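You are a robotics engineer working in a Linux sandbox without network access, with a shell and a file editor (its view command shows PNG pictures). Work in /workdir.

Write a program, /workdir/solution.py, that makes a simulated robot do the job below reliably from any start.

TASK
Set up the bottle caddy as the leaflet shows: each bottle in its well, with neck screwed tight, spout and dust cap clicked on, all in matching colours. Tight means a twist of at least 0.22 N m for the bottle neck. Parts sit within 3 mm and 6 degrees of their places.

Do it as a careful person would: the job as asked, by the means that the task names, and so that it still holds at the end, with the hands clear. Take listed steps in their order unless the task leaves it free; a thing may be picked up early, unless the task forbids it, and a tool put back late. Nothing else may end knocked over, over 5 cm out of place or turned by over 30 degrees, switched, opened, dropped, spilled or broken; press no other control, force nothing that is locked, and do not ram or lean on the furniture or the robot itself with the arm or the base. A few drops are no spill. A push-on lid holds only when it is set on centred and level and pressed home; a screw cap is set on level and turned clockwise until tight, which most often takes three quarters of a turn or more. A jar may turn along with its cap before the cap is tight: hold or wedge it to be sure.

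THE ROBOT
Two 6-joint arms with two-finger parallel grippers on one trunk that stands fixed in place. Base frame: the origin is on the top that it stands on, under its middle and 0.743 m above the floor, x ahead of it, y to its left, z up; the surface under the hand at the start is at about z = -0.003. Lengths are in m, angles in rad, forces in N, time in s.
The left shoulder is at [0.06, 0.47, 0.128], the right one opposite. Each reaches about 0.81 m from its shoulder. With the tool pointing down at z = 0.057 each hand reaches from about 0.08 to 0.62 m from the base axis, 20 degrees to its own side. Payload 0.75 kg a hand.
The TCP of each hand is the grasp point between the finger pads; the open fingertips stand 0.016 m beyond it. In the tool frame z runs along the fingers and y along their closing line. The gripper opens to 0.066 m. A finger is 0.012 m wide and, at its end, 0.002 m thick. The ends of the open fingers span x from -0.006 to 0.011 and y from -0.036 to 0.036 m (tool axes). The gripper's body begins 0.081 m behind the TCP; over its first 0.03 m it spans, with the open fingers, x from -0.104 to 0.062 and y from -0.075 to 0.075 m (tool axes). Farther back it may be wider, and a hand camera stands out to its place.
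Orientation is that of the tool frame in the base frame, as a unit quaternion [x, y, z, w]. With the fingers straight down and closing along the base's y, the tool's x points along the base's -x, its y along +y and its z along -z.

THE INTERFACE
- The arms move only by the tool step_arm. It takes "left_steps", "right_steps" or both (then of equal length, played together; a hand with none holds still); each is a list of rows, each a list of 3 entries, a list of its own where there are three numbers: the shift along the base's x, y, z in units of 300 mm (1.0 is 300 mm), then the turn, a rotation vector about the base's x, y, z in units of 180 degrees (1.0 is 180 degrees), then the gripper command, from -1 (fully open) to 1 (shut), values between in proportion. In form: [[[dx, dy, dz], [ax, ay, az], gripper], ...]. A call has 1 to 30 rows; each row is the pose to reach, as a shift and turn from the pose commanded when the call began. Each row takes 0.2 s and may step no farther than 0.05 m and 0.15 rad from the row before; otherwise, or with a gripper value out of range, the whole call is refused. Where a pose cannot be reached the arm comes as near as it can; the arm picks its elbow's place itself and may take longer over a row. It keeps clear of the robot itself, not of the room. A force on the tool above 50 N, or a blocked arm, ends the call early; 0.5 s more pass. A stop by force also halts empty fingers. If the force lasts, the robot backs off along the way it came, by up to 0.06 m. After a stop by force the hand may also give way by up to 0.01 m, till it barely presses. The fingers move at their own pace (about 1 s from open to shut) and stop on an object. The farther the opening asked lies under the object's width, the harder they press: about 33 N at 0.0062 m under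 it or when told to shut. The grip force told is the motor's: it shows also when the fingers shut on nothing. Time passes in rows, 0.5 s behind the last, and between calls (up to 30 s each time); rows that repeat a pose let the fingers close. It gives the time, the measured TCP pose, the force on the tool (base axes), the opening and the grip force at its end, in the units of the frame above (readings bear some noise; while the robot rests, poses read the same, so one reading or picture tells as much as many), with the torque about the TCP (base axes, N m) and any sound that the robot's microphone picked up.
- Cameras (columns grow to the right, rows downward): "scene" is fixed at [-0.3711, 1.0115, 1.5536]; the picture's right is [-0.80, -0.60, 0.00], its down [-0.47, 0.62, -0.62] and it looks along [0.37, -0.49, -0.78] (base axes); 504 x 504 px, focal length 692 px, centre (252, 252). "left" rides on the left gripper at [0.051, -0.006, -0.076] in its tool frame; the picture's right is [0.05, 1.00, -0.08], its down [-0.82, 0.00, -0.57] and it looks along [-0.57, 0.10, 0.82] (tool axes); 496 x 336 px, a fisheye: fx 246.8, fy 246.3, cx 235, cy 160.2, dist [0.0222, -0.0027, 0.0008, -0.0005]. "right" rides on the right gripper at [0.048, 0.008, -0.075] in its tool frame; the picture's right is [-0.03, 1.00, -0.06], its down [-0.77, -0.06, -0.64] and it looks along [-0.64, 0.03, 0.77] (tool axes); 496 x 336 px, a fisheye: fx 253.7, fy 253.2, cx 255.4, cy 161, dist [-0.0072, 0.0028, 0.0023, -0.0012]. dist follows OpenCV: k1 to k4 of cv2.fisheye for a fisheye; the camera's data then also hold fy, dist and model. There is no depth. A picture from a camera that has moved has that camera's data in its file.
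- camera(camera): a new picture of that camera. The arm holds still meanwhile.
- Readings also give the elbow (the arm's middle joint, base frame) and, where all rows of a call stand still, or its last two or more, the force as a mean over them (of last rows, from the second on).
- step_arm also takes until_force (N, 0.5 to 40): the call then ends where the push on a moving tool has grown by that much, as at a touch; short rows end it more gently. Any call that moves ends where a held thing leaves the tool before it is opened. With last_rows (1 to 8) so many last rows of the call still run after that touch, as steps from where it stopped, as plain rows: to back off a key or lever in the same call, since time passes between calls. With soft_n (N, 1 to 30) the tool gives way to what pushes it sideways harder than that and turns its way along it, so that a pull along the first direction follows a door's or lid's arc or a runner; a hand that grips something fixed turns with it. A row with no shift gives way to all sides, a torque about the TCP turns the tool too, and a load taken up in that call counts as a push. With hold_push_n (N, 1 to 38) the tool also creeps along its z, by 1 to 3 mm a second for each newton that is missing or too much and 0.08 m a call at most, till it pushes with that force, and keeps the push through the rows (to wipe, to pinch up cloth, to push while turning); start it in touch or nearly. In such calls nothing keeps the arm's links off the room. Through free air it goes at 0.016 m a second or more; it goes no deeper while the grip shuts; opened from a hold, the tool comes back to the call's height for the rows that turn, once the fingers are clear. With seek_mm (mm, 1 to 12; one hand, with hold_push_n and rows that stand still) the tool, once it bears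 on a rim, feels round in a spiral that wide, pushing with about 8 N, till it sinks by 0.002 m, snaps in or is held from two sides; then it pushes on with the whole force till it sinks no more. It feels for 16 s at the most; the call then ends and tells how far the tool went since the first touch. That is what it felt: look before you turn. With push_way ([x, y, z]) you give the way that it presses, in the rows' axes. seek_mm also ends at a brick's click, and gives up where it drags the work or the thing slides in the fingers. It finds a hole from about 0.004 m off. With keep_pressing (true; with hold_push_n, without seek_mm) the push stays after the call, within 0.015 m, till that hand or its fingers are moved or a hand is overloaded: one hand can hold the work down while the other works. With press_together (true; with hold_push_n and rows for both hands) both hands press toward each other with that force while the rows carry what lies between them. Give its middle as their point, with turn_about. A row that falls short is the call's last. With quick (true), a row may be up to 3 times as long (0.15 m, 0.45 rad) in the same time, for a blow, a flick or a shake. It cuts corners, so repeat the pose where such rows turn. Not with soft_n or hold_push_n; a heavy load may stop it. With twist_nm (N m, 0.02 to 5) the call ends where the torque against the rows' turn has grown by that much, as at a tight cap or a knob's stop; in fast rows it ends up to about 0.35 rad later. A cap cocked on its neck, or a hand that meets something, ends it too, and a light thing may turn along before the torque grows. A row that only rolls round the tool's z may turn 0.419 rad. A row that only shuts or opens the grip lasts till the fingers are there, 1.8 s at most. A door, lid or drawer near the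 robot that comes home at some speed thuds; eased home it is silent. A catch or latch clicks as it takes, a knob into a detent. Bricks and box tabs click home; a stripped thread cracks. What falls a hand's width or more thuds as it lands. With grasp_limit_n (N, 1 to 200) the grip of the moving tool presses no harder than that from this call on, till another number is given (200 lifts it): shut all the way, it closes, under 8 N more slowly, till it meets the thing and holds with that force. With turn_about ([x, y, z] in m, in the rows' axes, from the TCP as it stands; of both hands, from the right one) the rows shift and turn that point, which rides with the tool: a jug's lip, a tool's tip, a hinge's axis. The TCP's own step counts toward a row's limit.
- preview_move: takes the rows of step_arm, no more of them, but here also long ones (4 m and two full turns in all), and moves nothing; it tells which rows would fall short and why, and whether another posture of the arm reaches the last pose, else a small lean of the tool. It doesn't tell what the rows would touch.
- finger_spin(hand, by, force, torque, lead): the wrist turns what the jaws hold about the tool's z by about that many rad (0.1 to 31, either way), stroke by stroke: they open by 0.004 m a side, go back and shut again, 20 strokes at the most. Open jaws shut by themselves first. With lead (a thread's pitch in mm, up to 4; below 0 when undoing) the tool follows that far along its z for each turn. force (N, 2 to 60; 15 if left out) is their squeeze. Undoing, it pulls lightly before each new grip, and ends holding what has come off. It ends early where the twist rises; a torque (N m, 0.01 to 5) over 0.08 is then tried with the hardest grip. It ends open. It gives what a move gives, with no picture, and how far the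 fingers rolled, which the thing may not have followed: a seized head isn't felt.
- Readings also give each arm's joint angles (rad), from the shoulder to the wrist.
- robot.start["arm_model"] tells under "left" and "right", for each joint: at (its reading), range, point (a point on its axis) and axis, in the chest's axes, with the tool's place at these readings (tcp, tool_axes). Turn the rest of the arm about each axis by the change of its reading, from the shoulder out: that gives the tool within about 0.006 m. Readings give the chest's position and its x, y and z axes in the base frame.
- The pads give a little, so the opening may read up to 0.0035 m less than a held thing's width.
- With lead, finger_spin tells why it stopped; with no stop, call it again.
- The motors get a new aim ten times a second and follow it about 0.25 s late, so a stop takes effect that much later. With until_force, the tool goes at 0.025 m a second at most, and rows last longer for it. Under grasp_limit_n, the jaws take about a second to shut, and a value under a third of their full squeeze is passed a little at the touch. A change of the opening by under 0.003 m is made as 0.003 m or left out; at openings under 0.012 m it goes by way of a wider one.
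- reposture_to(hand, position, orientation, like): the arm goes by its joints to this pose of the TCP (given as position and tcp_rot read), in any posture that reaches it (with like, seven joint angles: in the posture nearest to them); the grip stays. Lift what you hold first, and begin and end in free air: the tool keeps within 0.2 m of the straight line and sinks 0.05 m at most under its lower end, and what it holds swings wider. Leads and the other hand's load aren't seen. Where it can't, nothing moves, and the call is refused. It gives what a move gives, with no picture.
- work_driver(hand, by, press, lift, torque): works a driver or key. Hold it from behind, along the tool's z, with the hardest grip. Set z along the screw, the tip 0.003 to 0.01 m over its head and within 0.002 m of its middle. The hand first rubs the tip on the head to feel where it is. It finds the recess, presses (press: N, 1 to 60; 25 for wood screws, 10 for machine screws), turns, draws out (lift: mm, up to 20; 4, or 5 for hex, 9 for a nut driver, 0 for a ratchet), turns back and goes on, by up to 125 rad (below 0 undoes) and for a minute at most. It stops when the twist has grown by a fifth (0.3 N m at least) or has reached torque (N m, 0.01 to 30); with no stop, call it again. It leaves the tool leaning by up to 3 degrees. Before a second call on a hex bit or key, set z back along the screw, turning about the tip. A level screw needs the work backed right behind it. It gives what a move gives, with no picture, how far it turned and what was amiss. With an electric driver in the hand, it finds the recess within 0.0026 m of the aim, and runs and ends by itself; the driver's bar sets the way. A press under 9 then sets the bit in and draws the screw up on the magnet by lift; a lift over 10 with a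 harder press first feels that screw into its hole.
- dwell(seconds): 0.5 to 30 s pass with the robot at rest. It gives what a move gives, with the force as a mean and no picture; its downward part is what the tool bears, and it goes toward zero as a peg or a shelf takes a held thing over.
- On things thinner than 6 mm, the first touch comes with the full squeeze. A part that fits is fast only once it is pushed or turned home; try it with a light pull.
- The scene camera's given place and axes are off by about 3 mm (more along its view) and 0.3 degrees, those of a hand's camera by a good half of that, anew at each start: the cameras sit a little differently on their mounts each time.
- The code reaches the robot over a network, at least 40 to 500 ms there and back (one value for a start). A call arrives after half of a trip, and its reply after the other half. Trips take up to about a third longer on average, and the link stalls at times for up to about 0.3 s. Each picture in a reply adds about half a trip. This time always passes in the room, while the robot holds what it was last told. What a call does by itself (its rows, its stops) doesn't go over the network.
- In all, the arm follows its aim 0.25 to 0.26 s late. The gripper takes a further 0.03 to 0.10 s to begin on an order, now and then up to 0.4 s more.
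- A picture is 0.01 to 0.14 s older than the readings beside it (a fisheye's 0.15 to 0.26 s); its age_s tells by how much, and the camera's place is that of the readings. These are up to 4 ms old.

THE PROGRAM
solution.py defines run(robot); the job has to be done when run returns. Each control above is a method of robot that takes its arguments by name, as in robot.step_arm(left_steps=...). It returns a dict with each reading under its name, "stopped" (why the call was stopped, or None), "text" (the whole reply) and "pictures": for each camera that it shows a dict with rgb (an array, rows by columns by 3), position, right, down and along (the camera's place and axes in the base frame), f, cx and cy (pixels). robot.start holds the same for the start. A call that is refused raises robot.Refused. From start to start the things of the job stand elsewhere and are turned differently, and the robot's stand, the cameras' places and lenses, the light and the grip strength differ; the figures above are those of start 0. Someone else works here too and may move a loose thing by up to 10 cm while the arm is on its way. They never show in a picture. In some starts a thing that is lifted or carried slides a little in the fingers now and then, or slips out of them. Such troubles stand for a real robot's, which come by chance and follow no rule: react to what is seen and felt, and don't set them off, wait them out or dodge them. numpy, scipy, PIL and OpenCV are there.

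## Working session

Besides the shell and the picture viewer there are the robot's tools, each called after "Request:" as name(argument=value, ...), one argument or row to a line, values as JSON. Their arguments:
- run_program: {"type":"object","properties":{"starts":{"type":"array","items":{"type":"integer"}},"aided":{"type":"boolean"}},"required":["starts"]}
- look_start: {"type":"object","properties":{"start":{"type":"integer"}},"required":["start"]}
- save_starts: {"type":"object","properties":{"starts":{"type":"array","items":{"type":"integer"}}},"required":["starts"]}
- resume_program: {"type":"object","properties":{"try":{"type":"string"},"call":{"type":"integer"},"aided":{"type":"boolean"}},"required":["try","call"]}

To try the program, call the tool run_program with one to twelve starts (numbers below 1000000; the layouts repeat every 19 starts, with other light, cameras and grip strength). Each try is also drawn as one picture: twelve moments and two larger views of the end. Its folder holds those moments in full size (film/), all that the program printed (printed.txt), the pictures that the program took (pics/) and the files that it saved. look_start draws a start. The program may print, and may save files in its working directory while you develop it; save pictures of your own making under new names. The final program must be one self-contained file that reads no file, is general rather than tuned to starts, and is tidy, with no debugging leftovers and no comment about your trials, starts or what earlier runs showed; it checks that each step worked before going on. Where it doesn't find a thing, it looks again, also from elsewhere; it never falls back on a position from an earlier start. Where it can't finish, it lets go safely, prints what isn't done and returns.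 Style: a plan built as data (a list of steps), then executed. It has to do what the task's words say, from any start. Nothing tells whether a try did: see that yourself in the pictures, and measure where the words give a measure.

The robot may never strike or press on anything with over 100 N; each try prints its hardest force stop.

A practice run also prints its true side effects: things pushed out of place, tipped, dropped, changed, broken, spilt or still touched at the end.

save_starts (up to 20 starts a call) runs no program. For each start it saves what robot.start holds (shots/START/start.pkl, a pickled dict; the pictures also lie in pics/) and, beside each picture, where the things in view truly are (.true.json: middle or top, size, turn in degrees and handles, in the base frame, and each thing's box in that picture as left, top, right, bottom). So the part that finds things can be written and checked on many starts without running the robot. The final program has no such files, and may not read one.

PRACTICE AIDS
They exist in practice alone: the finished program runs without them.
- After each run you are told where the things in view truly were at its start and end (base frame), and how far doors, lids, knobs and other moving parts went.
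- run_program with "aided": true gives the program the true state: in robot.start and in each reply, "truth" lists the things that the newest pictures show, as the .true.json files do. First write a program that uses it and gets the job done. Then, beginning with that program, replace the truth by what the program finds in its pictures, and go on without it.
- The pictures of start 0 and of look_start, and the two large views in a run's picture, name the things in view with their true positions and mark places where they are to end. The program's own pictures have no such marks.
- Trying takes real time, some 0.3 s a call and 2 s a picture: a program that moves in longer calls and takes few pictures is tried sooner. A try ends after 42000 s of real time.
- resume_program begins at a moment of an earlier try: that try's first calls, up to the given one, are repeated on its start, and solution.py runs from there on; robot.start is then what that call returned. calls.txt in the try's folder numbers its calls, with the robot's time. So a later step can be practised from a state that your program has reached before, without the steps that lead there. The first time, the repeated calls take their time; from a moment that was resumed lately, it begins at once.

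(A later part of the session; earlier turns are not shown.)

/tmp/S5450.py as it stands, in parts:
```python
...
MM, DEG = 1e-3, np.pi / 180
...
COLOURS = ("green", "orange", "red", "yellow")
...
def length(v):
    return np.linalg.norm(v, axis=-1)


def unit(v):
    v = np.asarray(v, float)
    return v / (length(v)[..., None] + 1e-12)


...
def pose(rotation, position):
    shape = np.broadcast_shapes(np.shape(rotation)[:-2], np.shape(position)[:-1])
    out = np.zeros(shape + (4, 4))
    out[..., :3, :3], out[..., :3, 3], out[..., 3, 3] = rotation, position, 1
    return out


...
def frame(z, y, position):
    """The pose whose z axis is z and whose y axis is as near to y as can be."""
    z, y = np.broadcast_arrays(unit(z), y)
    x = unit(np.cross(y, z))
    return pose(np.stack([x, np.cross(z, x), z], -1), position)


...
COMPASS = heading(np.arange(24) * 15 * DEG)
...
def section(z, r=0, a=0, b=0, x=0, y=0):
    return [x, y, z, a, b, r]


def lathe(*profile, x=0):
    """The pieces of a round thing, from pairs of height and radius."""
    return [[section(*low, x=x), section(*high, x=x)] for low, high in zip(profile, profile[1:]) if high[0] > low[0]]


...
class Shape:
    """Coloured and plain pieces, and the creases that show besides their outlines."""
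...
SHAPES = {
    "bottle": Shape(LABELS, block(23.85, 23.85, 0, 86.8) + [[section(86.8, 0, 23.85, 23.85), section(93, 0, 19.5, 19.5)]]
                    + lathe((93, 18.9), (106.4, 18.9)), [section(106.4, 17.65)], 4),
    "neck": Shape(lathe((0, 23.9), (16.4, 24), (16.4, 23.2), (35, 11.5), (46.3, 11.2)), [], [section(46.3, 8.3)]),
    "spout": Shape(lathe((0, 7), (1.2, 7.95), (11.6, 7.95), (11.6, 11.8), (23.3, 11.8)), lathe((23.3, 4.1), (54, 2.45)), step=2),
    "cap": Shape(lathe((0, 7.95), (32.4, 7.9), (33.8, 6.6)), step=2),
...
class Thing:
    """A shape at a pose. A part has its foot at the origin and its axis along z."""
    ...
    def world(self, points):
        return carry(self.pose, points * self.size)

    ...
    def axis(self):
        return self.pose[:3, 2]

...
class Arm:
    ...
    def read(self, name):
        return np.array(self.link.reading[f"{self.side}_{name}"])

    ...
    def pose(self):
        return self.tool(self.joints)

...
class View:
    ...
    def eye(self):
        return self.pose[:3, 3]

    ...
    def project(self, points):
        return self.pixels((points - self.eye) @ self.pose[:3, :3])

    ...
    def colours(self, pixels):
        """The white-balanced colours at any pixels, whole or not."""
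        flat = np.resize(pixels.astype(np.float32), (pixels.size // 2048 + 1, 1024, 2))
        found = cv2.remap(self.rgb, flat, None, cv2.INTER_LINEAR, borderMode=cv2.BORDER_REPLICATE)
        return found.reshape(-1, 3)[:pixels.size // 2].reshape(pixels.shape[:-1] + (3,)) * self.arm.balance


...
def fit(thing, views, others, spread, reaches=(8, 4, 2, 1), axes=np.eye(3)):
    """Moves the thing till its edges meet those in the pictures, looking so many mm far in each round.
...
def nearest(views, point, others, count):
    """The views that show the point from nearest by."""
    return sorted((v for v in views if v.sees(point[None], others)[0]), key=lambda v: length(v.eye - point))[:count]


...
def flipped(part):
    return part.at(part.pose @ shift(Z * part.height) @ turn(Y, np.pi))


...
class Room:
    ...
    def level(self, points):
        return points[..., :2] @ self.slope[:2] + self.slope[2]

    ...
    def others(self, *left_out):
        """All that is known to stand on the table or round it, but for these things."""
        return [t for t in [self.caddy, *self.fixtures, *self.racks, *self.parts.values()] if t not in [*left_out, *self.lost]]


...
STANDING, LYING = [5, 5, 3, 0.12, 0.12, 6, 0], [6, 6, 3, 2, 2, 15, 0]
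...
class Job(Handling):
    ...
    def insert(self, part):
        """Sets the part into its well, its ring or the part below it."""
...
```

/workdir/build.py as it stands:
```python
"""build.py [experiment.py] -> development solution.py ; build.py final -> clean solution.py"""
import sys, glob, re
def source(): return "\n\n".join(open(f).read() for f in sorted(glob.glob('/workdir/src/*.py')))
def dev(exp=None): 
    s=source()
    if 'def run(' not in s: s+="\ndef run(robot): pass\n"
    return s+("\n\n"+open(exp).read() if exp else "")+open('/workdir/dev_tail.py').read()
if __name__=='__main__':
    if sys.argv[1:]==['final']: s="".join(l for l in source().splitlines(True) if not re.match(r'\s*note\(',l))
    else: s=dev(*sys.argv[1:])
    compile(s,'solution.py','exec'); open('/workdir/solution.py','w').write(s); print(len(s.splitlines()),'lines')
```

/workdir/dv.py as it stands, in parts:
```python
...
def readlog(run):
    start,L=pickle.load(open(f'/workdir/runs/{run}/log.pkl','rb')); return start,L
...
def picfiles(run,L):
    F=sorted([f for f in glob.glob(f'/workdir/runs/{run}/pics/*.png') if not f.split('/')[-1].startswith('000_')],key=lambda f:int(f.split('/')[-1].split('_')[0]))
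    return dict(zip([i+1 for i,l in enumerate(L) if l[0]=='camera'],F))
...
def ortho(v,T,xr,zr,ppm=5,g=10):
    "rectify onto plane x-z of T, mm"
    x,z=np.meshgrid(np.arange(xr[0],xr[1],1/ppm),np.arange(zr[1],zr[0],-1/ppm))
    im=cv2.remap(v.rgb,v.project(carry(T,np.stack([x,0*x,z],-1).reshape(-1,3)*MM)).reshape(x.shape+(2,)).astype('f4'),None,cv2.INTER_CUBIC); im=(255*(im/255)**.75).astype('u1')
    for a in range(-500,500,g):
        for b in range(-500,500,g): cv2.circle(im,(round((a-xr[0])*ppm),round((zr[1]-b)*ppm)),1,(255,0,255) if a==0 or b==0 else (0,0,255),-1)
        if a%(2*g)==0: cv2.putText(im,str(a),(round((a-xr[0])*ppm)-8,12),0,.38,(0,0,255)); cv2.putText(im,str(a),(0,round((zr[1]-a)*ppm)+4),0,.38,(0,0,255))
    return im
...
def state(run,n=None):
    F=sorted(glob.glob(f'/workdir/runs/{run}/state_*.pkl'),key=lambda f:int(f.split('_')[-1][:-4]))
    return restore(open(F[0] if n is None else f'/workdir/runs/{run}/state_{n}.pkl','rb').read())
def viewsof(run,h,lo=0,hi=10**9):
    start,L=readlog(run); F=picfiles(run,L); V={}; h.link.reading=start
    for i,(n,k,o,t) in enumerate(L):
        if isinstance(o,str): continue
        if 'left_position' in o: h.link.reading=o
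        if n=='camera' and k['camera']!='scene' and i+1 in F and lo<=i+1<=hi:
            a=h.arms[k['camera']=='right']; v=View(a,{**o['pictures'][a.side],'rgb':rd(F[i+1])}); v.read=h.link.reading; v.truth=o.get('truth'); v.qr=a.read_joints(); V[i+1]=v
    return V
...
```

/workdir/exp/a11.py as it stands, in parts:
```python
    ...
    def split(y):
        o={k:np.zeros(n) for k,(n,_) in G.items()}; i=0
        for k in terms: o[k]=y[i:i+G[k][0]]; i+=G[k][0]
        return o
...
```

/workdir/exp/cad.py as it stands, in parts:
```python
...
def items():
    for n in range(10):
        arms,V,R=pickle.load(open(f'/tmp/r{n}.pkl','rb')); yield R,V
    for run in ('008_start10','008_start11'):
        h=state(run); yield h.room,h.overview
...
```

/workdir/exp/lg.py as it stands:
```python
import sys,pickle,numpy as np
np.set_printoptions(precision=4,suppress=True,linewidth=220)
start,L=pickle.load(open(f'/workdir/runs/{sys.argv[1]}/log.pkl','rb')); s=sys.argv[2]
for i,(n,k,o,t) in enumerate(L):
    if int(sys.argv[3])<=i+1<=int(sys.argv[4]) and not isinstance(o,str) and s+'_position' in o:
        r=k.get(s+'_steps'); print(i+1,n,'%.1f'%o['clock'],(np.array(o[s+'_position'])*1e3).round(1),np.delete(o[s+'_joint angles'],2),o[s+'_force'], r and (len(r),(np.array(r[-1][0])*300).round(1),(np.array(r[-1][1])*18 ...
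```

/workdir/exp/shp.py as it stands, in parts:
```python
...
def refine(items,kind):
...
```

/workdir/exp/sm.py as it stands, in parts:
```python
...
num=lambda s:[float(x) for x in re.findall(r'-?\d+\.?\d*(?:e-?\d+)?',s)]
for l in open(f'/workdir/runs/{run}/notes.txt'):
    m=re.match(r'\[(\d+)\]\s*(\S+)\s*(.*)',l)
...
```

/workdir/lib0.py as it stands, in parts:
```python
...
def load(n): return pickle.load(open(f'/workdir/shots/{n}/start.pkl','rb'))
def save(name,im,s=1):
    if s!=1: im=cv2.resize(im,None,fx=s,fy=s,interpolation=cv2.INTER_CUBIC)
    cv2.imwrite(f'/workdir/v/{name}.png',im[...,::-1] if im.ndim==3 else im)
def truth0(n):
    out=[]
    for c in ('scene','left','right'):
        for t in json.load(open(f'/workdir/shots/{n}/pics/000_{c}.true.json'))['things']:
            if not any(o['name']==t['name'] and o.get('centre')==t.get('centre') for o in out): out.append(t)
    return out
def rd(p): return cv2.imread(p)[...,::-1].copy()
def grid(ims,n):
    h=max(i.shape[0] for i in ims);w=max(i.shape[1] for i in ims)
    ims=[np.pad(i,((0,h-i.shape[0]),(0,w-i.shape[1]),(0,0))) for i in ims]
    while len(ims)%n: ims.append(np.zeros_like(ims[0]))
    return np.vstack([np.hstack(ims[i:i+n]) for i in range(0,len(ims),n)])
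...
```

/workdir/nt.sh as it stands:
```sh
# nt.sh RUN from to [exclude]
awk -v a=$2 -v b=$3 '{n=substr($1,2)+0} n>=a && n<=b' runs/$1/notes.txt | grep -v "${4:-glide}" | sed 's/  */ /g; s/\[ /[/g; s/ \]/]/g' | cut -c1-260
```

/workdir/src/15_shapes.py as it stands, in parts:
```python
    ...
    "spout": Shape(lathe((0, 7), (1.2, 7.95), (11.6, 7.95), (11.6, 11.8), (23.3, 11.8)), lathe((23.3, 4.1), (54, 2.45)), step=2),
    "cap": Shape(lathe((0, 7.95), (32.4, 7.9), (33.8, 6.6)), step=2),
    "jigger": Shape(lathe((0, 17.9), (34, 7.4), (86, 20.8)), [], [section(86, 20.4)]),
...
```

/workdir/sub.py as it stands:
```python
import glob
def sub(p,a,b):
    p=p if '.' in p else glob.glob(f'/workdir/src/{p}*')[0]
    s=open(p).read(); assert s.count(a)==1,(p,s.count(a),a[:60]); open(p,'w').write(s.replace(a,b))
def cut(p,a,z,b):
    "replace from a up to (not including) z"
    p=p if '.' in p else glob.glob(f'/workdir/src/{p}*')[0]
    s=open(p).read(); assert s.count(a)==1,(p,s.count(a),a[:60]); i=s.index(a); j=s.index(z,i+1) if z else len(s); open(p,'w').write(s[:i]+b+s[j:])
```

View /workdir/v/a.png

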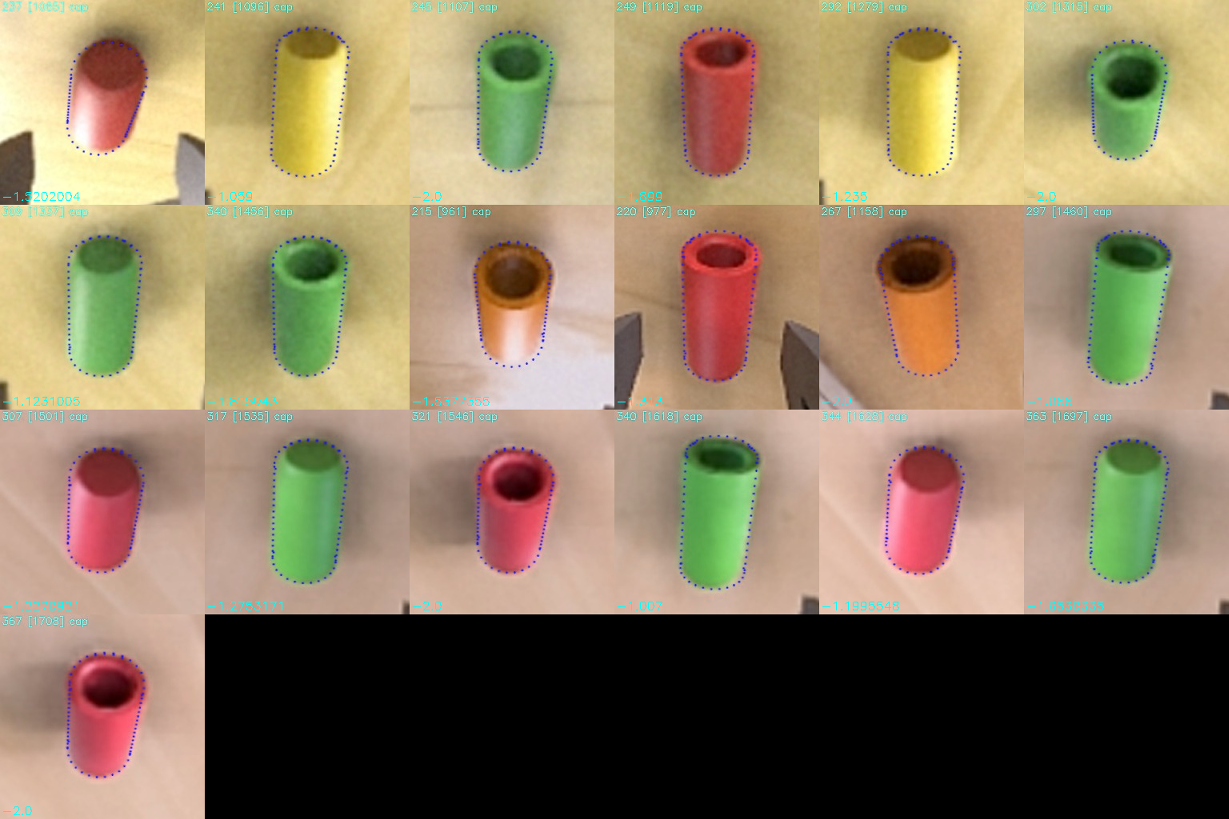

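```bash
cd /workdir && cat > exp/capdata.py <<'E'
from dv import *
import re
S.ECHO=False; D=[]
for run in ('025_start0','025_start4','025_start1'):
    N=open(f'runs/{run}/notes.txt').read().split('\n'); cur=None
    for l in N:
        m=re.match(r'\[(\d+)\] STEP insert (\w+) cap',l)
        if m: cur=[int(m[1]),m[2],[]]
        elif cur and re.search(r'refit \w+ cap',l): cur[2].append(int(l[1:l.index(']')]))
        elif cur and ('took' in l or 'SETBACK' in l):
            n,c,ids=cur; cur=None
            if not ids: continue
            h=state(run,n); V=viewsof(run,h,ids[0],ids[-1]); V=[V[i] for i in ids]; p=h.room.parts['cap',c]
            if h.busy.load: continue
            p,s=fit(p,V,[],LYING,(9,5,2,1)); D.append((run,n,p,V,h.room.level(p.centre)))
pickle.dump(D,open('/tmp/caps.pkl','wb'))
E
./py exp/capdata.py; cat > /tmp/a.py <<'E'
from dv import *
D=pickle.load(open('/tmp/caps.pkl','rb'))
disc=np.vstack([COMPASS[::2]*r*MM for r in (1.5,3.2,4.8)])
def rough(p,v):
    out=[]
    for hgt,sg in ((0,1),(p.shape.height,-1)):
        end=p.world(Z*hgt); f=-sg*unit(v.eye-end)@p.axis
        if f>.2:
            b=v.colours(v.project(p.world(Z*hgt+disc))).max(1); lo,hi=np.percentile(b,[12,88]); out.append((sg,round(f,2),round(1-lo/hi,2)))
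    return out
lab=[]
for run,n,p,V,lev in D:
    r=[x for v in V for x in rough(p,v)]; print(run[-1],n,p.colour,[(a,float(b),round(float(c),2)) for a,b,c in r])
    if r: lab.append((p if sum(s*(x-.25) for s,f,x in r)>0 else flipped(p),V,lev))
pickle.dump(lab,open('/tmp/caplab.pkl','wb'))
E
./py /tmp/a.py; cat exp/shp.py | head -30
```

```text
0 919 green [(1, 0.23, 0.22), (1, 0.27, 0.29), (1, 0.32, 0.31)]
0 1003 orange [(-1, 0.7, 0.11), (-1, 0.75, 0.1), (-1, 0.79, 0.15)]
0 1075 red [(-1, 0.88, 0.16), (-1, 0.91, 0.13)]
0 1091 yellow [(-1, 0.58, 0.12)]
0 1103 green [(-1, 0.71, 0.5)]
0 1115 red [(-1, 0.61, 0.51)]
0 1137 green [(-1, 0.57, 0.11), (-1, 0.63, 0.16), (-1, 0.68, 0.12)]
0 1184 red [(-1, 0.88, 0.14), (-1, 0.9, 0.11), (-1, 0.92, 0.13)]
0 1275 yellow [(-1, 0.6, 0.1)]
0 1286 green [(1, 0.22, 0.22), (1, 0.29, 0.25)]
0 1333 green [(-1, 0.71, 0.17)]
0 1343 yellow [(1, 0.23, 0.5), (1, 0.28, 0.49), (1, 0.34, 0.6)]
0 1450 green [(-1, 0.71, 0.61)]
4 955 orange [(-1, 0.85, 0.45)]
4 968 red [(-1, 0.47, 0.43), (-1, 0.52, 0.47)]
4 984 yellow [(-1, 0.82, 0.13), (-1, 0.87, 0.13)]
4 1002 orange [(-1, 0.85, 0.08), (-1, 0.88, 0.06), (-1, 0.92, 0.07)]
4 1082 red [(-1, 0.84, 0.29), (-1, 0.88, 0.09), (-1, 0.93, 0.1)]
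4 1138 yellow [(-1, 0.76, 0.14)]
4 1152 orange [(-1, 0.7, 0.59)]
4 1166 red [(1, 0.76, 0.35), (1, 0.78, 0.38), (1, 0.81, 0.36)]
4 1260 orange [(-1, 0.2, 0.13), (-1, 0.26, 0.11), (-1, 0.35, 0.13)]
4 1423 yellow [(-1, 0.84, 0.1), (-1, 0.88, 0.07)]
4 1512 yellow [(-1, 0.76, 0.09)]
4 1599 yellow [(-1, 0.76, 0.17)]
1 1454 green [(-1, 0.46, 0.51)]
1 1466 red [(1, 0.21, 0.39), (1, 0.24, 0.37), (1, 0.28, 0.33)]
1 1508 yellow [(-1, 0.64, 0.07), (-1, 0.68, 0.1), (-1, 0.74, 0.1)]
1 1531 green [(-1, 0.66, 0.22)]
1 1541 red [(-1, 0.84, 0.74)]
1 1553 yellow [(-1, 0.72, 0.09), (-1, 0.78, 0.09), (-1, 0.84, 0.06)]
1 1613 green [(-1, 0.46, 0.46)]
1 1624 red [(-1, 0.83, 0.15)]
1 1634 yellow [(-1, 0.55, 0.16), (-1, 0.61, 0.13), (-1, 0.68, 0.14)]
1 1691 green [(-1, 0.67, 0.23)]
1 1703 red [(-1, 0.84, 0.74)]
1 1715 green []
1 1753 red [(-1, 0.66, 0.24)]
1 1764 green [(-1, 0.86, 0.12), (-1, 0.88, 0.08), (-1, 0.91, 0.08)]
1 1867 red [(-1, 0.69, 0.63)]
from dv import *
def refine(items,kind):
    "items: (thing, views, others). per-group radial / axial corrections in nominal mm, poses marginalised"
    keys={}; rows=[]
    for i,(p,W,O) in enumerate(items):
        q,s=fit(p,W,O,[9,9,9,4,4,9,0],(5,3,1,1))
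        if s<.4: continue
        A=[];B=[];G=[];y=[];w=[]
        for v in W:
            e=outline(q,v,O)
            if len(e.points)<5: continue
            o,st=feel(e,q.colour,2.5); P=e.points/MM
            if kind=='caddy':
                cx=np.r_[WELLS,RING]; c=cx[abs(P[:,:1]-cx).argmin(1)]; pl=(P[:,2]<WELL_FLOOR+.1); c=c*~pl; L=P-np.outer(c,X); isx=np.where(pl,abs(P[:,0])>196,abs(L[:,0])>abs(L[:,1])); rad=np.where(isx[:,None],X,Y)*np.sign(L); ring=(c==RING); rad[ring]=unit(L*[1,1,0])[ring]
                g=[('plate'+'yx'[int(a)] if b else 'ring' if r else 'well',round(z/6)*6) for a,b,r,z in zip(isx,pl,ring,P[:,2])]
            else:
                box=(kind=='bottle')&(P[:,2]<92); rad=np.where(box[:,None],np.where((abs(P[:,:1])>abs(P[:,1:2]))!=e.coloured[:,None],X,Y)*np.sign(P),unit(P*[1,1,0])); zs=q.shape.pieces[...,2].ravel()/MM
                g=[('ring',round(z,1),round(r) if not (b and c) else 0) if abs(zs-z).min()<.01 else ('side',int(z//(q.shape.height/MM/4)),round(r/4)*4 if not b else round(r)) for z,r,b,c in zip(P[:,2],dot(P,rad),box,e.coloured)]
            d=lambda t,dp:dot(v.project(t.world(e.points+dp))-e.pixels,e.normals)
            A.append(np.c_[d(q,rad*1e-4),d(q,Z*1e-4)]*10); B.append(np.stack([d(q.at(nudged(q.pose,x*1e-4)),0)*10 for x in np.eye(6)],1)); G+=[keys.setdefault(k,len(keys)) for k in g]; y.append(o); w.append(st/(1+(o/1.5)**2))
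        rows.append([np.concatenate(x) for x in (A,B,y,w)]+[np.array(G)])
    N=np.eye(2*len(keys))*3; b=np.zeros(len(N)); cnt=np.zeros(len(keys))
    for A,B,y,w,G in rows:
        M=np.zeros((len(y),len(N))); M[np.arange(len(y)),2*G]=A[:,0]; M[np.arange(len(y)),2*G+1]=A[:,1]; M=np.c_[M,y]*w[:,None]; B=B*w[:,None]; M-=B@np.linalg.solve(B.T@B+1e-6*np.eye(6),B.T@M); N+=M[:,:-1].T@M[:,:-1]; b+=M[:,:-1].T@M[:,-1]; cnt+=np.bincount(G,w,len(keys))
    x=np.linalg.solve(N,b).reshape(-1,2); print(kind,len(rows),'; '.join(f"{' '.join(map(str,k))}: {x[i,0]:.2f}"+(f" z{x[i,1]:.2f}" if k[0]!='side' else '') for k,i in sorted(keys.items()) if cnt[i]>cnt.max()/40))
if __name__=='__main__':
    I={}
    for n in range(10):
        arms,V,R=pickle.load(open(f'/tmp/r{n}.pkl','rb')); F=[Thing(p.kind,p.colour,p.pose,p.size) for p in pickle.load(open(f'/tmp/p{n}.pkl','rb'))+[R.caddy]]
        for p in F:
```

```bash
cd /workdir && cat > /tmp/a.py <<'E'
from dv import *
sys.path.insert(0,'exp'); from shp import refine
lab=pickle.load(open('/tmp/caplab.pkl','rb'))
for prof in [((0,7.95),(32.4,7.9),(33.8,6.6)),((0,8.1),(33.8,7.0)),((0,8.2),(33.8,6.8)),((0,8.0),(32.6,7.2),(33.8,6.5)),((0,8.1),(32.8,7.2),(34.2,6.5)),((0,8.0),(25,7.7),(33.8,6.6)),((0,7.9),(20,7.9),(33.8,6.8))]:
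    sh=Shape(lathe(*prof),step=2); it=[(Thing('cap',p.colour,p.pose,p.size,sh),V,[]) for p,V,l in lab]
    R=[fit(p,V,[],LYING,(4,2,1,1)) for p,V,_ in it]; F=[fit(flipped(p),V,[],LYING,(4,2,1,1))[1] for p,V,_ in it]
    print(prof,np.mean([s for _,s in R]).round(3),np.mean(F).round(3),'bottom',np.mean([(r.bottom-l[2])/MM for (r,_),l in zip(R,lab)]).round(1),'tilt',np.mean([np.arcsin(r.axis[2])/DEG for r,_ in R]).round(1))
    refine(it,'cap')
st,L=readlog('025_start0'); F=picfiles('025_start0',L)
h=state('025_start0',1045); V=viewsof('025_start0',h,1044,1045); p=h.room.parts['cap','orange']; v=V[1044]
ims=[ortho(v,frame(Z,p.centre-v.eye,p.pose[:3,3]),(-15,15),(-15,45),9)]
for k in (0,9,20):
    p,V,_=lab[k]; v=V[-1]; ims.append(ortho(v,frame(p.axis,p.centre-v.eye,p.pose[:3,3]),(-15,15),(-15,45),9)); print(p.size)
save('a',grid(ims,4))
E
./py /tmp/a.py
```

```text
((0, 7.95), (32.4, 7.9), (33.8, 6.6)) 0.73 0.708 bottom -4.2 tilt -1.4
cap 38 ring 0.0 8: 0.31 z0.11; ring 32.4 8: -0.43 z0.01; ring 33.8 7: -0.19 z-0.04; side 0 8: 0.25; side 1 8: 0.10; side 2 8: -0.13; side 3 8: -0.33
((0, 8.1), (33.8, 7.0)) 0.745 0.595 bottom -3.0 tilt -0.1
cap 39 ring 0.0 8: 0.28 z0.22; ring 33.8 7: 0.11 z-0.25; side 0 8: 0.25; side 1 8: 0.26; side 2 8: 0.22; side 3 8: 0.16
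((0, 8.2), (33.8, 6.8)) 0.74 0.575 bottom -2.8 tilt 0.0
cap 39 ring 0.0 8: 0.19 z0.24; ring 33.8 7: 0.16 z-0.28; side 0 8: 0.17; side 1 8: 0.23; side 2 8: 0.25; side 3 8: 0.24
((0, 8.0), (32.6, 7.2), (33.8, 6.5)) 0.767 0.63 bottom -2.5 tilt -0.5
cap 39 ring 0.0 8: 0.33 z0.24; ring 32.6 7: 0.01 z0.03; ring 33.8 6: 0.04 z0.03; side 0 8: 0.28; side 1 8: 0.25; side 2 8: 0.17; side 3 8: 0.11
((0, 8.1), (32.8, 7.2), (34.2, 6.5)) 0.772 0.614 bottom -3.1 tilt -0.4
cap 39 ring 0.0 8: 0.27 z0.46; ring 32.8 7: 0.05 z-0.05; ring 34.2 6: 0.04 z-0.04; side 0 8: 0.23; side 1 8: 0.21; side 2 8: 0.15; side 3 8: 0.09
((0, 8.0), (25, 7.7), (33.8, 6.6)) 0.758 0.614 bottom -2.8 tilt -0.6
cap 38 ring 0.0 8: 0.29 z0.19; ring 25.0 8: 0.03 z0.05; ring 33.8 7: 0.12 z-0.27; side 0 8: 0.23; side 1 8: 0.12; side 2 8: -0.03; side 3 8: 0.13
((0, 7.9), (20, 7.9), (33.8, 6.8)) 0.754 0.625 bottom -2.8 tilt -0.6
cap 39 ring 0.0 8: 0.34 z0.19; ring 20.0 8: -0.01 z-0.10; ring 33.8 7: 0.10 z-0.34; side 0 8: 0.27; side 1 8: 0.10; side 2 8: -0.05; side 3 8: 0.14
1.0125752845223468
1.012575284522653
1.0824369206932023
```

View /workdir/v/a.png

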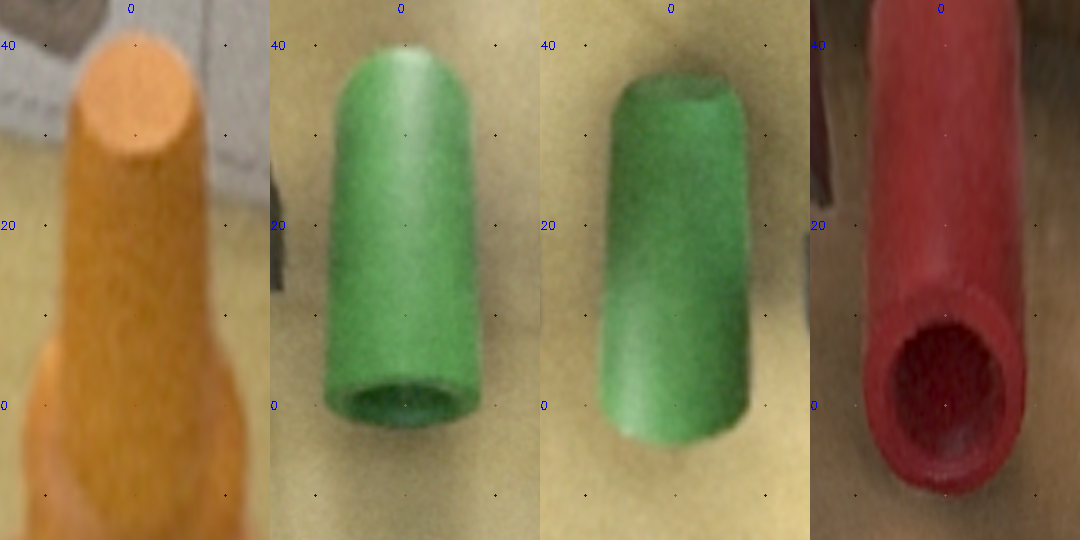

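```bash
cd /workdir && cat > /tmp/a.py <<'E'
from dv import *
for n in range(10):
    R=pickle.load(open(f'/tmp/r{n}.pkl','rb'))[2]; T=truth0(n); s=R.caddy.size
    g=lambda k:next(((np.array(t['size'])/s/MM).round(1) for t in T if k in t['name']),None)
    print(n,round(s,3),g('cap'),g('spout'),g('neck'),g('e bottle'),[t['tilt'] for t in T if 'cap' in t['name']])
print([t for t in T if 'cap' in t['name']][0])
lab=pickle.load(open('/tmp/caplab.pkl','rb'))
for prof in [((0,8.2),(31,7.4),(33.8,6.4)),((0,8.3),(30,7.5),(33.8,6.4)),((0,8.3),(32,7.3),(33.6,6.4)),((0,8.2),(31,7.3),(33,6.3)),((0,8.2),(30,7.3),(33,6.1))]:
    sh=Shape(lathe(*prof),step=2); it=[(Thing('cap',p.colour,p.pose,p.size,sh),V,[]) for p,V,l in lab]
    R=[fit(p,V,[],LYING,(4,2,1,1)) for p,V,_ in it]; F=[fit(flipped(p),V,[],LYING,(4,2,1,1))[1] for p,V,_ in it]
    print(prof,np.mean([s for _,s in R]).round(3),np.mean(F).round(3),np.sort([s-f for (_,s),f in zip(R,F)])[:5],'bottom',np.mean([(r.bottom-l[2])/MM for (r,_),l in zip(R,lab)]).round(1),'tilt',np.mean([np.arcsin(r.axis[2])/DEG for r,_ in R]).round(1))
    refine(it,'cap')
E
./py /tmp/a.py
```

```text
0 1.015 [16.7 16.7 33.5] [23.6 23.6 54.2] [48.3 48.3 46.3] [ 48.3  48.3 106.4] [91, 91, 91, 91]
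1 0.933 [17.2 17.2 34.3] [23.6 23.6 53.6] [48.2 48.2 46.1] [ 48.2  48.2 106.1] [91, 91, 91]
2 1.03 [16.5 16.5 34. ] [24.3 24.3 53.4] [47.6 47.6 45.6] [ 47.6  47.6 105.8] [91, 92, 91]
3 1.038 [17.3 17.3 33.7] [24.1 24.1 53.9] [48.2 48.2 46.2] [ 48.2  48.2 105.9] [92, 91, 91]
4 1.083 [16.6 16.6 34.2] [24.  24.  53.5] [48.  48.  46.2] [ 48.   48.  106.2] [91, 91, 91]
5 0.955 [16.8 16.8 33.5] [24.1 24.1 53.4] [48.2 48.2 46.1] [ 48.2  48.2 105.8] [91, 91, 91]
6 0.959 [16.7 16.7 34.4] [24.  24.  54.2] [48.  48.  45.9] [ 48.   48.  106.4] [91, 92, 92]
7 1.083 [16.6 16.6 34.2] [24.  24.  53.6] [48.  48.  46.2] [ 48.   48.  106.2] [91, 91, 91]
8 0.967 [16.6 16.6 34.1] [23.8 23.8 53.8] [47.6 47.6 45.5] [ 47.6  47.6 106.6] [91, 91, 91]
9 1.028 [16.5 16.5 34. ] [24.3 24.3 54.5] [47.7 47.7 45.7] [ 47.7  47.7 107. ] [91, 91, 91]
{'name': 'dust cap', 'centre': [0.227, 0.019, -0.001], 'size': [0.017, 0.017, 0.035], 'yaw': 173.0, 'tilt': 91, 'foot_top_z': [-0.013, 0.01], 'box': [273, 298, 286, 310]}
((0, 8.2), (31, 7.4), (33.8, 6.4)) 0.79 0.602 [0.0206 0.0352 0.0557 0.0593 0.0612] bottom -3.1 tilt -0.5Traceback (most recent call last):
  File "/tmp/a.py", line 12, in <module>
    refine(it,'cap')
    ^^^^^^
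NameError: name 'refine' is not defined
```

```bash
cd /workdir && cat > /tmp/a.py <<'E'
from dv import *
sys.path.insert(0,'exp'); from shp import refine
lab=pickle.load(open('/tmp/caplab.pkl','rb'))
for prof,cr in [(((0,8.3),(31,7.4),(34,6.4)),[]),(((0,8.3),(30,7.5),(34,6.3)),[]),(((0,8.2),(30,7.4),(33.6,6.3)),[section(33.6,6.3)]),(((0,8.2),(30,7.4),(33.6,6.3)),[section(33.6,6.3),section(0,8.2)]),(((0,8.2),(30,7.4),(33.6,6.3)),[section(33.6,6.3),section(0,8.2),section(0,5.6)])]:
    sh=Shape(lathe(*prof),[],cr,step=2); it=[(Thing('cap',p.colour,p.pose,p.size,sh),V,[]) for p,V,l in lab]
    R=[fit(p,V,[],LYING,(4,2,1,1)) for p,V,_ in it]; F=[fit(flipped(p),V,[],LYING,(4,2,1,1))[1] for p,V,_ in it]
    print(prof,np.mean([s for _,s in R]).round(3),np.mean(F).round(3),np.sort([s-f for (_,s),f in zip(R,F)])[:5].round(2),'bottom',np.percentile([(r.bottom-l[2])/MM for (r,_),l in zip(R,lab)],[10,50,90]).round(1),'tilt',np.percentile([np.arcsin(r.axis[2])/DEG for r,_ in R],[10,50,90]).round(1))
    refine(it,'cap')
    out=[]
    for n in range(10):
        arms,V,R=pickle.load(open(f'/tmp/r{n}.pkl','rb'))
        for c in COLOURS:
            p=R.parts['cap',c]; O=R.others(p); W=nearest(V,p.centre,O,7); q=Thing('cap',c,p.pose,p.size,sh)
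            out.append(round(100*(fit(q,W,O,LYING,(3,2,1))[1]-fit(flipped(q),W,O,LYING,(3,2,1))[1])))
    print('   ',out)
E
./py /tmp/a.py
```

```text
((0, 8.3), (31, 7.4), (34, 6.4)) 0.794 0.59 [0.02 0.04 0.07 0.08 0.1 ] bottom [-5.4 -3.5 -2.3] tilt [-2.5  0.2  1.2]
cap 39 ring 0.0 8: 0.13 z0.22; ring 31.0 7: 0.05 z0.02; ring 34.0 6: 0.05 z-0.20; side 0 8: 0.10; side 1 8: 0.08; side 2 8: 0.04; side 3 8: -0.00
    [5, 3, 2, 0, -4, 2, 3, 2, 1, -5, 6, 5, 8, -6, 6, -7, 9, 9, -10, 4, -6, -4, 7, 3, -5, 7, -2, 4, 0, 6, -8, 8, 7, 5, 3, 7, 8, 0, -7, -5]
((0, 8.3), (30, 7.5), (34, 6.3)) 0.79 0.585 [0.01 0.02 0.05 0.07 0.08] bottom [-5.3 -3.4 -2.3] tilt [-2.2  0.   1.2]
cap 39 ring 0.0 8: 0.12 z0.08; ring 30.0 7: 0.04 z0.01; ring 34.0 6: 0.07 z-0.39; side 0 8: 0.07; side 1 8: 0.04; side 2 8: -0.01; side 3 8: -0.07
    [5, 3, -1, 0, -5, 1, 4, 4, 2, -5, 8, 6, 8, -8, 6, -8, 10, 8, -11, 5, -6, -4, 7, 4, -6, 7, -3, 4, 0, 8, -9, 8, 7, 8, 5, 6, 9, 0, -6, -5]
((0, 8.2), (30, 7.4), (33.6, 6.3)) 0.794 0.602 [0.03 0.03 0.03 0.06 0.08] bottom [-4.8 -2.9 -1.4] tilt [-2.7 -1.1  0.4]
cap 39 ring 0.0 8: 0.15 z0.14; ring 30.0 7: 0.11 z-0.04; ring 33.6 6: -0.04 z-0.09; side 0 8: 0.14; side 1 8: 0.12; side 2 8: 0.08; side 3 8: 0.04
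    [4, 3, 4, 3, -4, 0, 3, 4, -1, -5, 3, 6, 7, -8, 8, -6, 8, 8, -9, 4, -6, -5, 6, 2, -5, 6, 4, 4, 0, 5, -7, 5, 6, 6, 3, 5, 8, 0, -5, -9]
((0, 8.2), (30, 7.4), (33.6, 6.3)) 0.8 0.602 [0.01 0.02 0.05 0.06 0.08] bottom [-4.6 -2.8 -1.5] tilt [-1.9 -0.9  0.4]
cap 39 ring 0.0 8: 0.15 z0.08; ring 30.0 7: 0.10 z-0.02; ring 33.6 6: -0.05 z-0.09; side 0 8: 0.15; side 1 8: 0.13; side 2 8: 0.07; side 3 8: 0.03
    [5, 3, -3, 2, -7, -1, 3, 7, 2, -4, 7, 4, 10, -8, 7, -8, 10, 7, -13, 6, -7, -4, 8, 4, -5, 5, -5, 5, 0, 7, -9, 8, 10, 8, 5, 7, 9, 0, -5, -6]
((0, 8.2), (30, 7.4), (33.6, 6.3)) 0.796 0.589 [0.01 0.03 0.08 0.08 0.1 ] bottom [-4.6 -2.8 -1.4] tilt [-2.1 -0.9  0.3]
cap 39 ring 0.0 6: 0.11 z0.10; ring 0.0 8: 0.15 z0.03; ring 30.0 7: 0.10 z-0.04; ring 33.6 6: -0.05 z-0.11; side 0 8: 0.14; side 1 8: 0.12; side 2 8: 0.07; side 3 8: 0.03
    [5, 4, -3, 3, -8, -1, 3, 6, 3, -3, 8, 2, 10, -9, 6, -8, 10, 8, -13, 9, -9, -2, 8, 4, -4, 5, -7, 4, 0, 7, -10, 8, 11, 8, 5, 6, 9, 0, -6, -6]
```

```bash
cd /workdir && sh nt.sh 025_start1 918 945 'open end' | grep -v "glide [1-9][0-9]"; sh nt.sh 025_start1 1022 1102 'open end\|glide' | head -20; ./py exp/lg.py 025_start1 right 938 944
```

```text
[919] glide 8 [0.9 0.6 1.] [0.8 -0.2 -3.6 0.2 0.9 5.8]
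[920] hold green spout 0.78 [-0.2 -0.1 0.5] [-0. 0.9 -0.] #179
[921] glide 4 [0.1 -1. 0.7] [-3.4 -5.4 6.2 2.9 -7.5 -1.5]
[922] glide 2 [-0.9 0.5 -0.5] [3.7 -1.4 4.2 -4.9 -2.9 1.9]
[922] lower 8 [-0.9 0.5 7.5] [-2.5 -1.2 1.8]
[923] glide 2 [-0.6 0.7 1.3] [3.8 -3.5 0.7 -4.8 2.7 1.8]
[923] lower 4 [-0.6 0.7 5.3] [1.9 0.2 3.]
[924] glide 2 [-0.6 0.6 2.4] [3.8 -6.8 1.9 -5.3 2.5 4.4]
[924] lower 0 [-0.6 0.6 2.4] [1.9 0.4 5.1]
[926] glide 6 [-1. 0.1 -1.9] [2.3 2.8 2.8 -3.1 -1. -0.6]
[927] refit green spout 1 0.8 [1.8 0.5 0.1] [-0.1 0. 0.7] #180
[927] choice green spout [inf, 2.3] right 38
[931] glide 8 [0. -0.7 1.1] [-2.2 0.5 -3.9 -1.3 7.1 -0.5]
[932] refit green spout 1 0.6 [-0.9 0.8 0.9] [-0.4 0. -1.6] #181
[933] glide 6 [0.6 -0.8 0.9] [-2.2 2. -6.4 -3. 7.7 -1.6]
[934] settle 1 [-0.3 -0. -0.5]
[935] refit green spout 2 0.56 [0.1 -0. -0.1] [0.1 -0. 0.2] #182
[936] glide 5 [0.3 1.2 0.3] [3. -1.5 0.8 2.3 -3.4 3.2]
[939] settle 2 [0.8 -1.1 1.6]
[940] refit green spout 2 0.5 [-0. -1.4 0.3] [-0.4 0.1 0.2] #183
[941] glide 2 [-1.5 1.6 -2.5] [2.8 4.5 5.1 5.2 -3.1 -5.6]
[944] settle 2 [-0.6 4.1 1.6]
[944] SETBACK insert green spout the fingers did not get round the green spout
[1022] clicked True ([('bottle', [302, -26, 64], 0), ('neck', [302, -26, 124], 0), ('spout', [302, -26, 160], 0)], array([296.8, -22.7, 161.2]))
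[1022] STEP insert yellow spout checkpoint 1022
[1090] None
[1090] yellow spout [0.3494 0.4292 0.0094] 0 0
[1090] yellow spout [0.3559 -0.351 0.0134] 5 0.4194
[1090] found yellow spout 0.4194 [0.3559 -0.351 0.0134] [-0.9955 -0.0409 0.0859]
[1090] orange neck [0.5215 0.4473 0.0182] 7 0.008445
[1090] orange neck [0.2651 -0.4229 0.0194] 7 0.2619
[1090] orange neck [0.4162 -0.1555 0.022] 7 0.02667
[1090] found orange neck 0.2619 [0.2651 -0.4229 0.0194] [-0.0041 0.0012 1.]
[1090] orange spout [0.5136 0.4457 0.0008] 7 0.09638
[1090] orange spout [0.425 -0.1808 0.0069] 7 0.506
[1090] orange spout [0.2507 -0.4112 0.0147] 7 0.4294
[1090] found orange spout 0.506 [0.425 -0.1808 0.0069] [0.1739 -0.9844 -0.0273]
[1090] yellow spout [0.3494 0.4292 0.0094] 0 0
[1090] yellow spout [0.3559 -0.351 0.0134] 5 0.4194
[1090] found yellow spout 0.4194 [0.3559 -0.351 0.0134] [-0.9955 -0.0409 0.0859]
[1090] orange neck [0.5215 0.4473 0.0182] 7 0.008445
[1090] orange neck [0.2651 -0.4229 0.0194] 7 0.2619
[1090] orange neck [0.4162 -0.1555 0.022] 7 0.02667
938 step_arm 1916.8 [ 468.6 -353.2    9.3] [-0.086  0.534  1.845  0.986  1.138 -2.276] [1.3, 0.0, 3.1] (1, array([ 0.2, -0.9, -0. ]), array([-0.1, -0. , -0. ]))
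939 step_arm 1917.9 [ 467.9 -353.4    7.8] [-0.086  0.538  1.845  0.986  1.138 -2.278] [0.2, -1.1, 2.1] (1, array([ 0.2, -0.9, -0. ]), array([-0.1, -0. , -0. ]))
941 step_arm 1920.2 [ 467.3 -354.2    7.1] [-0.087  0.538  1.845  0.979  1.138 -2.276] [-1.1, 2.1, 0.8] (3, array([ 4.1, -4.2,  4.8]), array([-0.6, -0.7, -0.1]))
942 step_arm 1921.4 [ 467.2 -354.3    7.1] [-0.087  0.538  1.845  0.977  1.138 -2.276] [-1.6, 2.9, -2.1] (1, array([ 1.1, -1.2,  1.6]), array([ 0.2, -0.1, -0.2]))
943 step_arm 1922.6 [ 469.  -360.6    7.9] [-0.101  0.538  1.84   0.97   1.141 -2.267] [-0.6, -0.3, -1.8] (1, array([ 1.2, -1.1,  1.6]), array([ 0.2, -0.1, -0.2]))
944 step_arm 1923.7 [ 469.4 -360.3    8.2] [-0.099  0.538  1.84   0.974  1.141 -2.265] [0.8, -0.4, -3.2] (1, array([-0.3,  2. ,  1.4]), array([0.4, 0.1, 0.1]))
```

```bash
cd /workdir && cat > exp/bias.py <<'E'
from dv import *
import re
S.ECHO=False; D=[]
NAME={'bottle':'bottle','neck':'neck','spout':'spout','cap':'cap','jigger':'jigger'}
for run in sys.argv[1:]:
    N=open(f'runs/{run}/notes.txt').read().split('\n'); steps=[]
    for l in N:
        m=re.match(r'\[(\d+)\] STEP (insert|tighten|click) (\w+) (\w+)',l)
        if m: steps.append([int(m[1]),m[2],m[3],m[4],[],True])
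        elif steps and ('took' in l or 'SETBACK' in l or 'stroke' in l or 'push' in l): steps[-1][5]=False
        elif steps and steps[-1][5] and f'refit {steps[-1][2]} {steps[-1][3]}' in l: steps[-1][4].append(int(l[1:l.index(']')]))
    for n,act,c,k,ids,_ in steps:
        if len(ids)<2: continue
        h=state(run,n); V=viewsof(run,h,ids[0],ids[-1]); V=[V[i] for i in ids]; p=h.room.parts[k,c]
        T=[t for v in V for t in v.truth if t['name'].endswith(k) and length(np.array(t['centre'])-p.centre)<.015]
        if T and not h.busy.load: D.append((run,n,act,p,V,h.room.others(p),np.array(T[0]['centre']),h.room.level(p.centre)))
for d in D:
    for v in d[4]: v.arm.link=None; v.read=None
pickle.dump(D,open('/tmp/bias.pkl','wb'))
E
cat > /tmp/ed.py <<'E'
from sub import *
sub('15','Shape(lathe((0, 7.95), (32.4, 7.9), (33.8, 6.6)), step=2)','Shape(lathe((0, 8.35), (30.5, 7.5), (34, 6.3)), [], [section(34, 6.3), section(0, 8.35)], 2)')
E
PYTHONPATH=. python3 /tmp/ed.py; ./py exp/bias.py 025_start0 025_start4 025_start1; cat > exp/bias2.py <<'E'
from dv import *
D=pickle.load(open('/tmp/bias.pkl','rb')); rows=[]; K={}; C={}
for run,n,act,p,V,O,t,lev in D:
    p.shape=SHAPES[p.kind]
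    for v in V:
        q,s=fit(p,[v],O,[9,9,9]+(STANDING if p.axis[2]>.99 else LYING)[3:],(6,3,2,1,1))
        if s>.35: rows.append((K.setdefault((p.kind,act),len(K)),C.setdefault((run,v.arm.side),len(C)),q.centre-v.eye,q.centre-t))
A=np.zeros((len(rows),3,len(K)+3*len(C)))
for a,(k,c,r,e) in zip(A,rows): a[:,k]=r; a[:,len(K)+3*c:][:,:3]=np.eye(3)
y=np.array([r[3] for r in rows]); w=np.ones(len(y))
for _ in range(5):
    x=np.linalg.lstsq((A*w[:,None,None]).reshape(y.size,-1),(y*w[:,None]).ravel(),rcond=None)[0]; res=y-A@x; w=1/np.hypot(1,length(res)/.002)
for k,i in K.items():
    m=[j for j,r in enumerate(rows) if r[0]==i]; print(k,len(m),'bias %',(100*x[i]).round(1),'sd along ray',np.std([res[j]@unit(rows[j][2])/MM for j in m]).round(1))
for c,i in C.items(): print(c,(x[len(K)+3*i:][:3]/MM).round(1))
print(res.std(0)/MM)
E
./py exp/bias2.py
```

```text
('bottle', 'insert') 36 bias % -0.7 sd along ray 1.3
('neck', 'insert') 38 bias % 1.5 sd along ray 0.9
('neck', 'tighten') 33 bias % 1.3 sd along ray 0.8
('spout', 'insert') 47 bias % 0.4 sd along ray 1.9
('spout', 'click') 19 bias % 0.1 sd along ray 5.7
('cap', 'insert') 45 bias % 0.8 sd along ray 1.7
('cap', 'click') 8 bias % 0.3 sd along ray 1.4
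('jigger', 'insert') 6 bias % -0.4 sd along ray 0.5
('025_start0', 'left') [ 0.2  1.3 -1.7]
('025_start0', 'right') [-3.   1.1 -0.3]
('025_start4', 'left') [-0.8 -2.9 -0.6]
('025_start4', 'right') [-6.4 -2.8  1.3]
('025_start1', 'left') [-5.5  2.4 -2. ]
('025_start1', 'right') [-5.4  1.9  0.2]
[1.6717 1.3621 1.7951]
```

```bash
cd /workdir && sh nt.sh 025_start1 1228 1266 'open end\|glide'; cat >> dv.py <<'E'
def crop(run,ids,r=80,s=1.3):
    st,L=readlog(run); F=picfiles(run,L); out=[]
    for i in ids:
        if i in F:
            im=cv2.resize(rd(F[i])[160-r:160+r,245-r:245+r],None,fx=s,fy=s,interpolation=cv2.INTER_CUBIC); cv2.putText(im,str(i),(2,14),0,.5,(0,255,255)); out.append(im)
    return out
E
cat > /tmp/a.py <<'E'
from dv import *
save('a',grid(crop('025_start1',range(1228,1306),100,1.05),6))
E
./py /tmp/a.py
```

```text
[1232] refit yellow spout 1 0.76 [0.4 1.4 1.4] [-0.4 0.1 -0.5] #241
[1234] settle 1 [0.1 0.7 0.8]
[1235] refit yellow spout 2 0.75 [-0.3 -1.1 -1.] [-0.5 0.2 0.4] #242
[1239] settle 2 [1.7 1.8 0.9]
[1240] refit yellow spout 2 0.67 [-0.3 -0.2 -0.4] [-0.5 0.2 0.8] #243
[1244] settle 2 [-0.8 -0.7 -0.4]
[1245] took yellow spout 21.1 21.99 30.3 0.3597 [-5. -2.4 0.4]
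[1247] hold yellow spout 0.35 [1.9 0. 0.2] [0. 6.8 0.] #244
[1251] hold yellow spout 0.29 [-0.1 0. -1.5] [0. -1.6 0.] #245
[1251] refit yellow bottle 1 0.81 [1. -1.1 0.2] [0. 0. -1.2] #246
[1252] settle 0 [-0.8 -0. -0.4]
[1253] hold yellow spout 0.34 [1. -0. -0.9] [0. 1.9 0.] #247
[1253] refit yellow bottle 1 0.73 [0.3 0.3 0.6] [0. 0. -0.6] #248
[1254] settle 0 [0.1 -0.5 1.2]
[1255] hold yellow spout 0.42 [-2.2 -0.2 13.7] [-0. -38.7 -0.] #249
[1255] refit yellow bottle 1 0.75 [0.2 -0.2 0.2] [-0. -0. 0.2] #250
[1256] settle 0 [0.7 0.3 0.8]
[1257] lower 16 [-0.7 -0.1 15.] [3.3 1.7 1.6]
[1258] lower 12 [0. 0.1 13.5] [1. 0.5 3.2]
[1259] lower 8 [-0.2 0.1 11.] [1.2 2. 1.7]
[1260] lower 4 [0.2 0.6 6.3] [1.4 1.5 2.]
[1261] lower 0 [0.8 0.1 4.6] [2.5 0.9 6.1]
[1262] in 1.571 ([('bottle', [293, -98, 64], 0), ('neck', [294, -98, 124], 0), ('spout', [302, -105, 163], 31)], array([288.4, -95.9, 163.6]))
[1265] refit yellow bottle 1 0.74 [1.2 -0.3 0.7] [-0. 0. -1.4] #251
[1265] refit yellow spout 1 0.5 [3.3 -1.6 2.7] [0.1 0.1 0.2] #252
[1266] seated [3.5 -2.3 4.3] 0.1929 ([('bottle', [293, -98, 64], 0), ('neck', [293, -98, 124], 0), ('spout', [302, -105, 163], 31)], array([290.8, -97.6, 164.7]))
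[1266] STEP click yellow spout checkpoint 1266
[1266] choice yellow spout [5.2, 0.2] right 0
```

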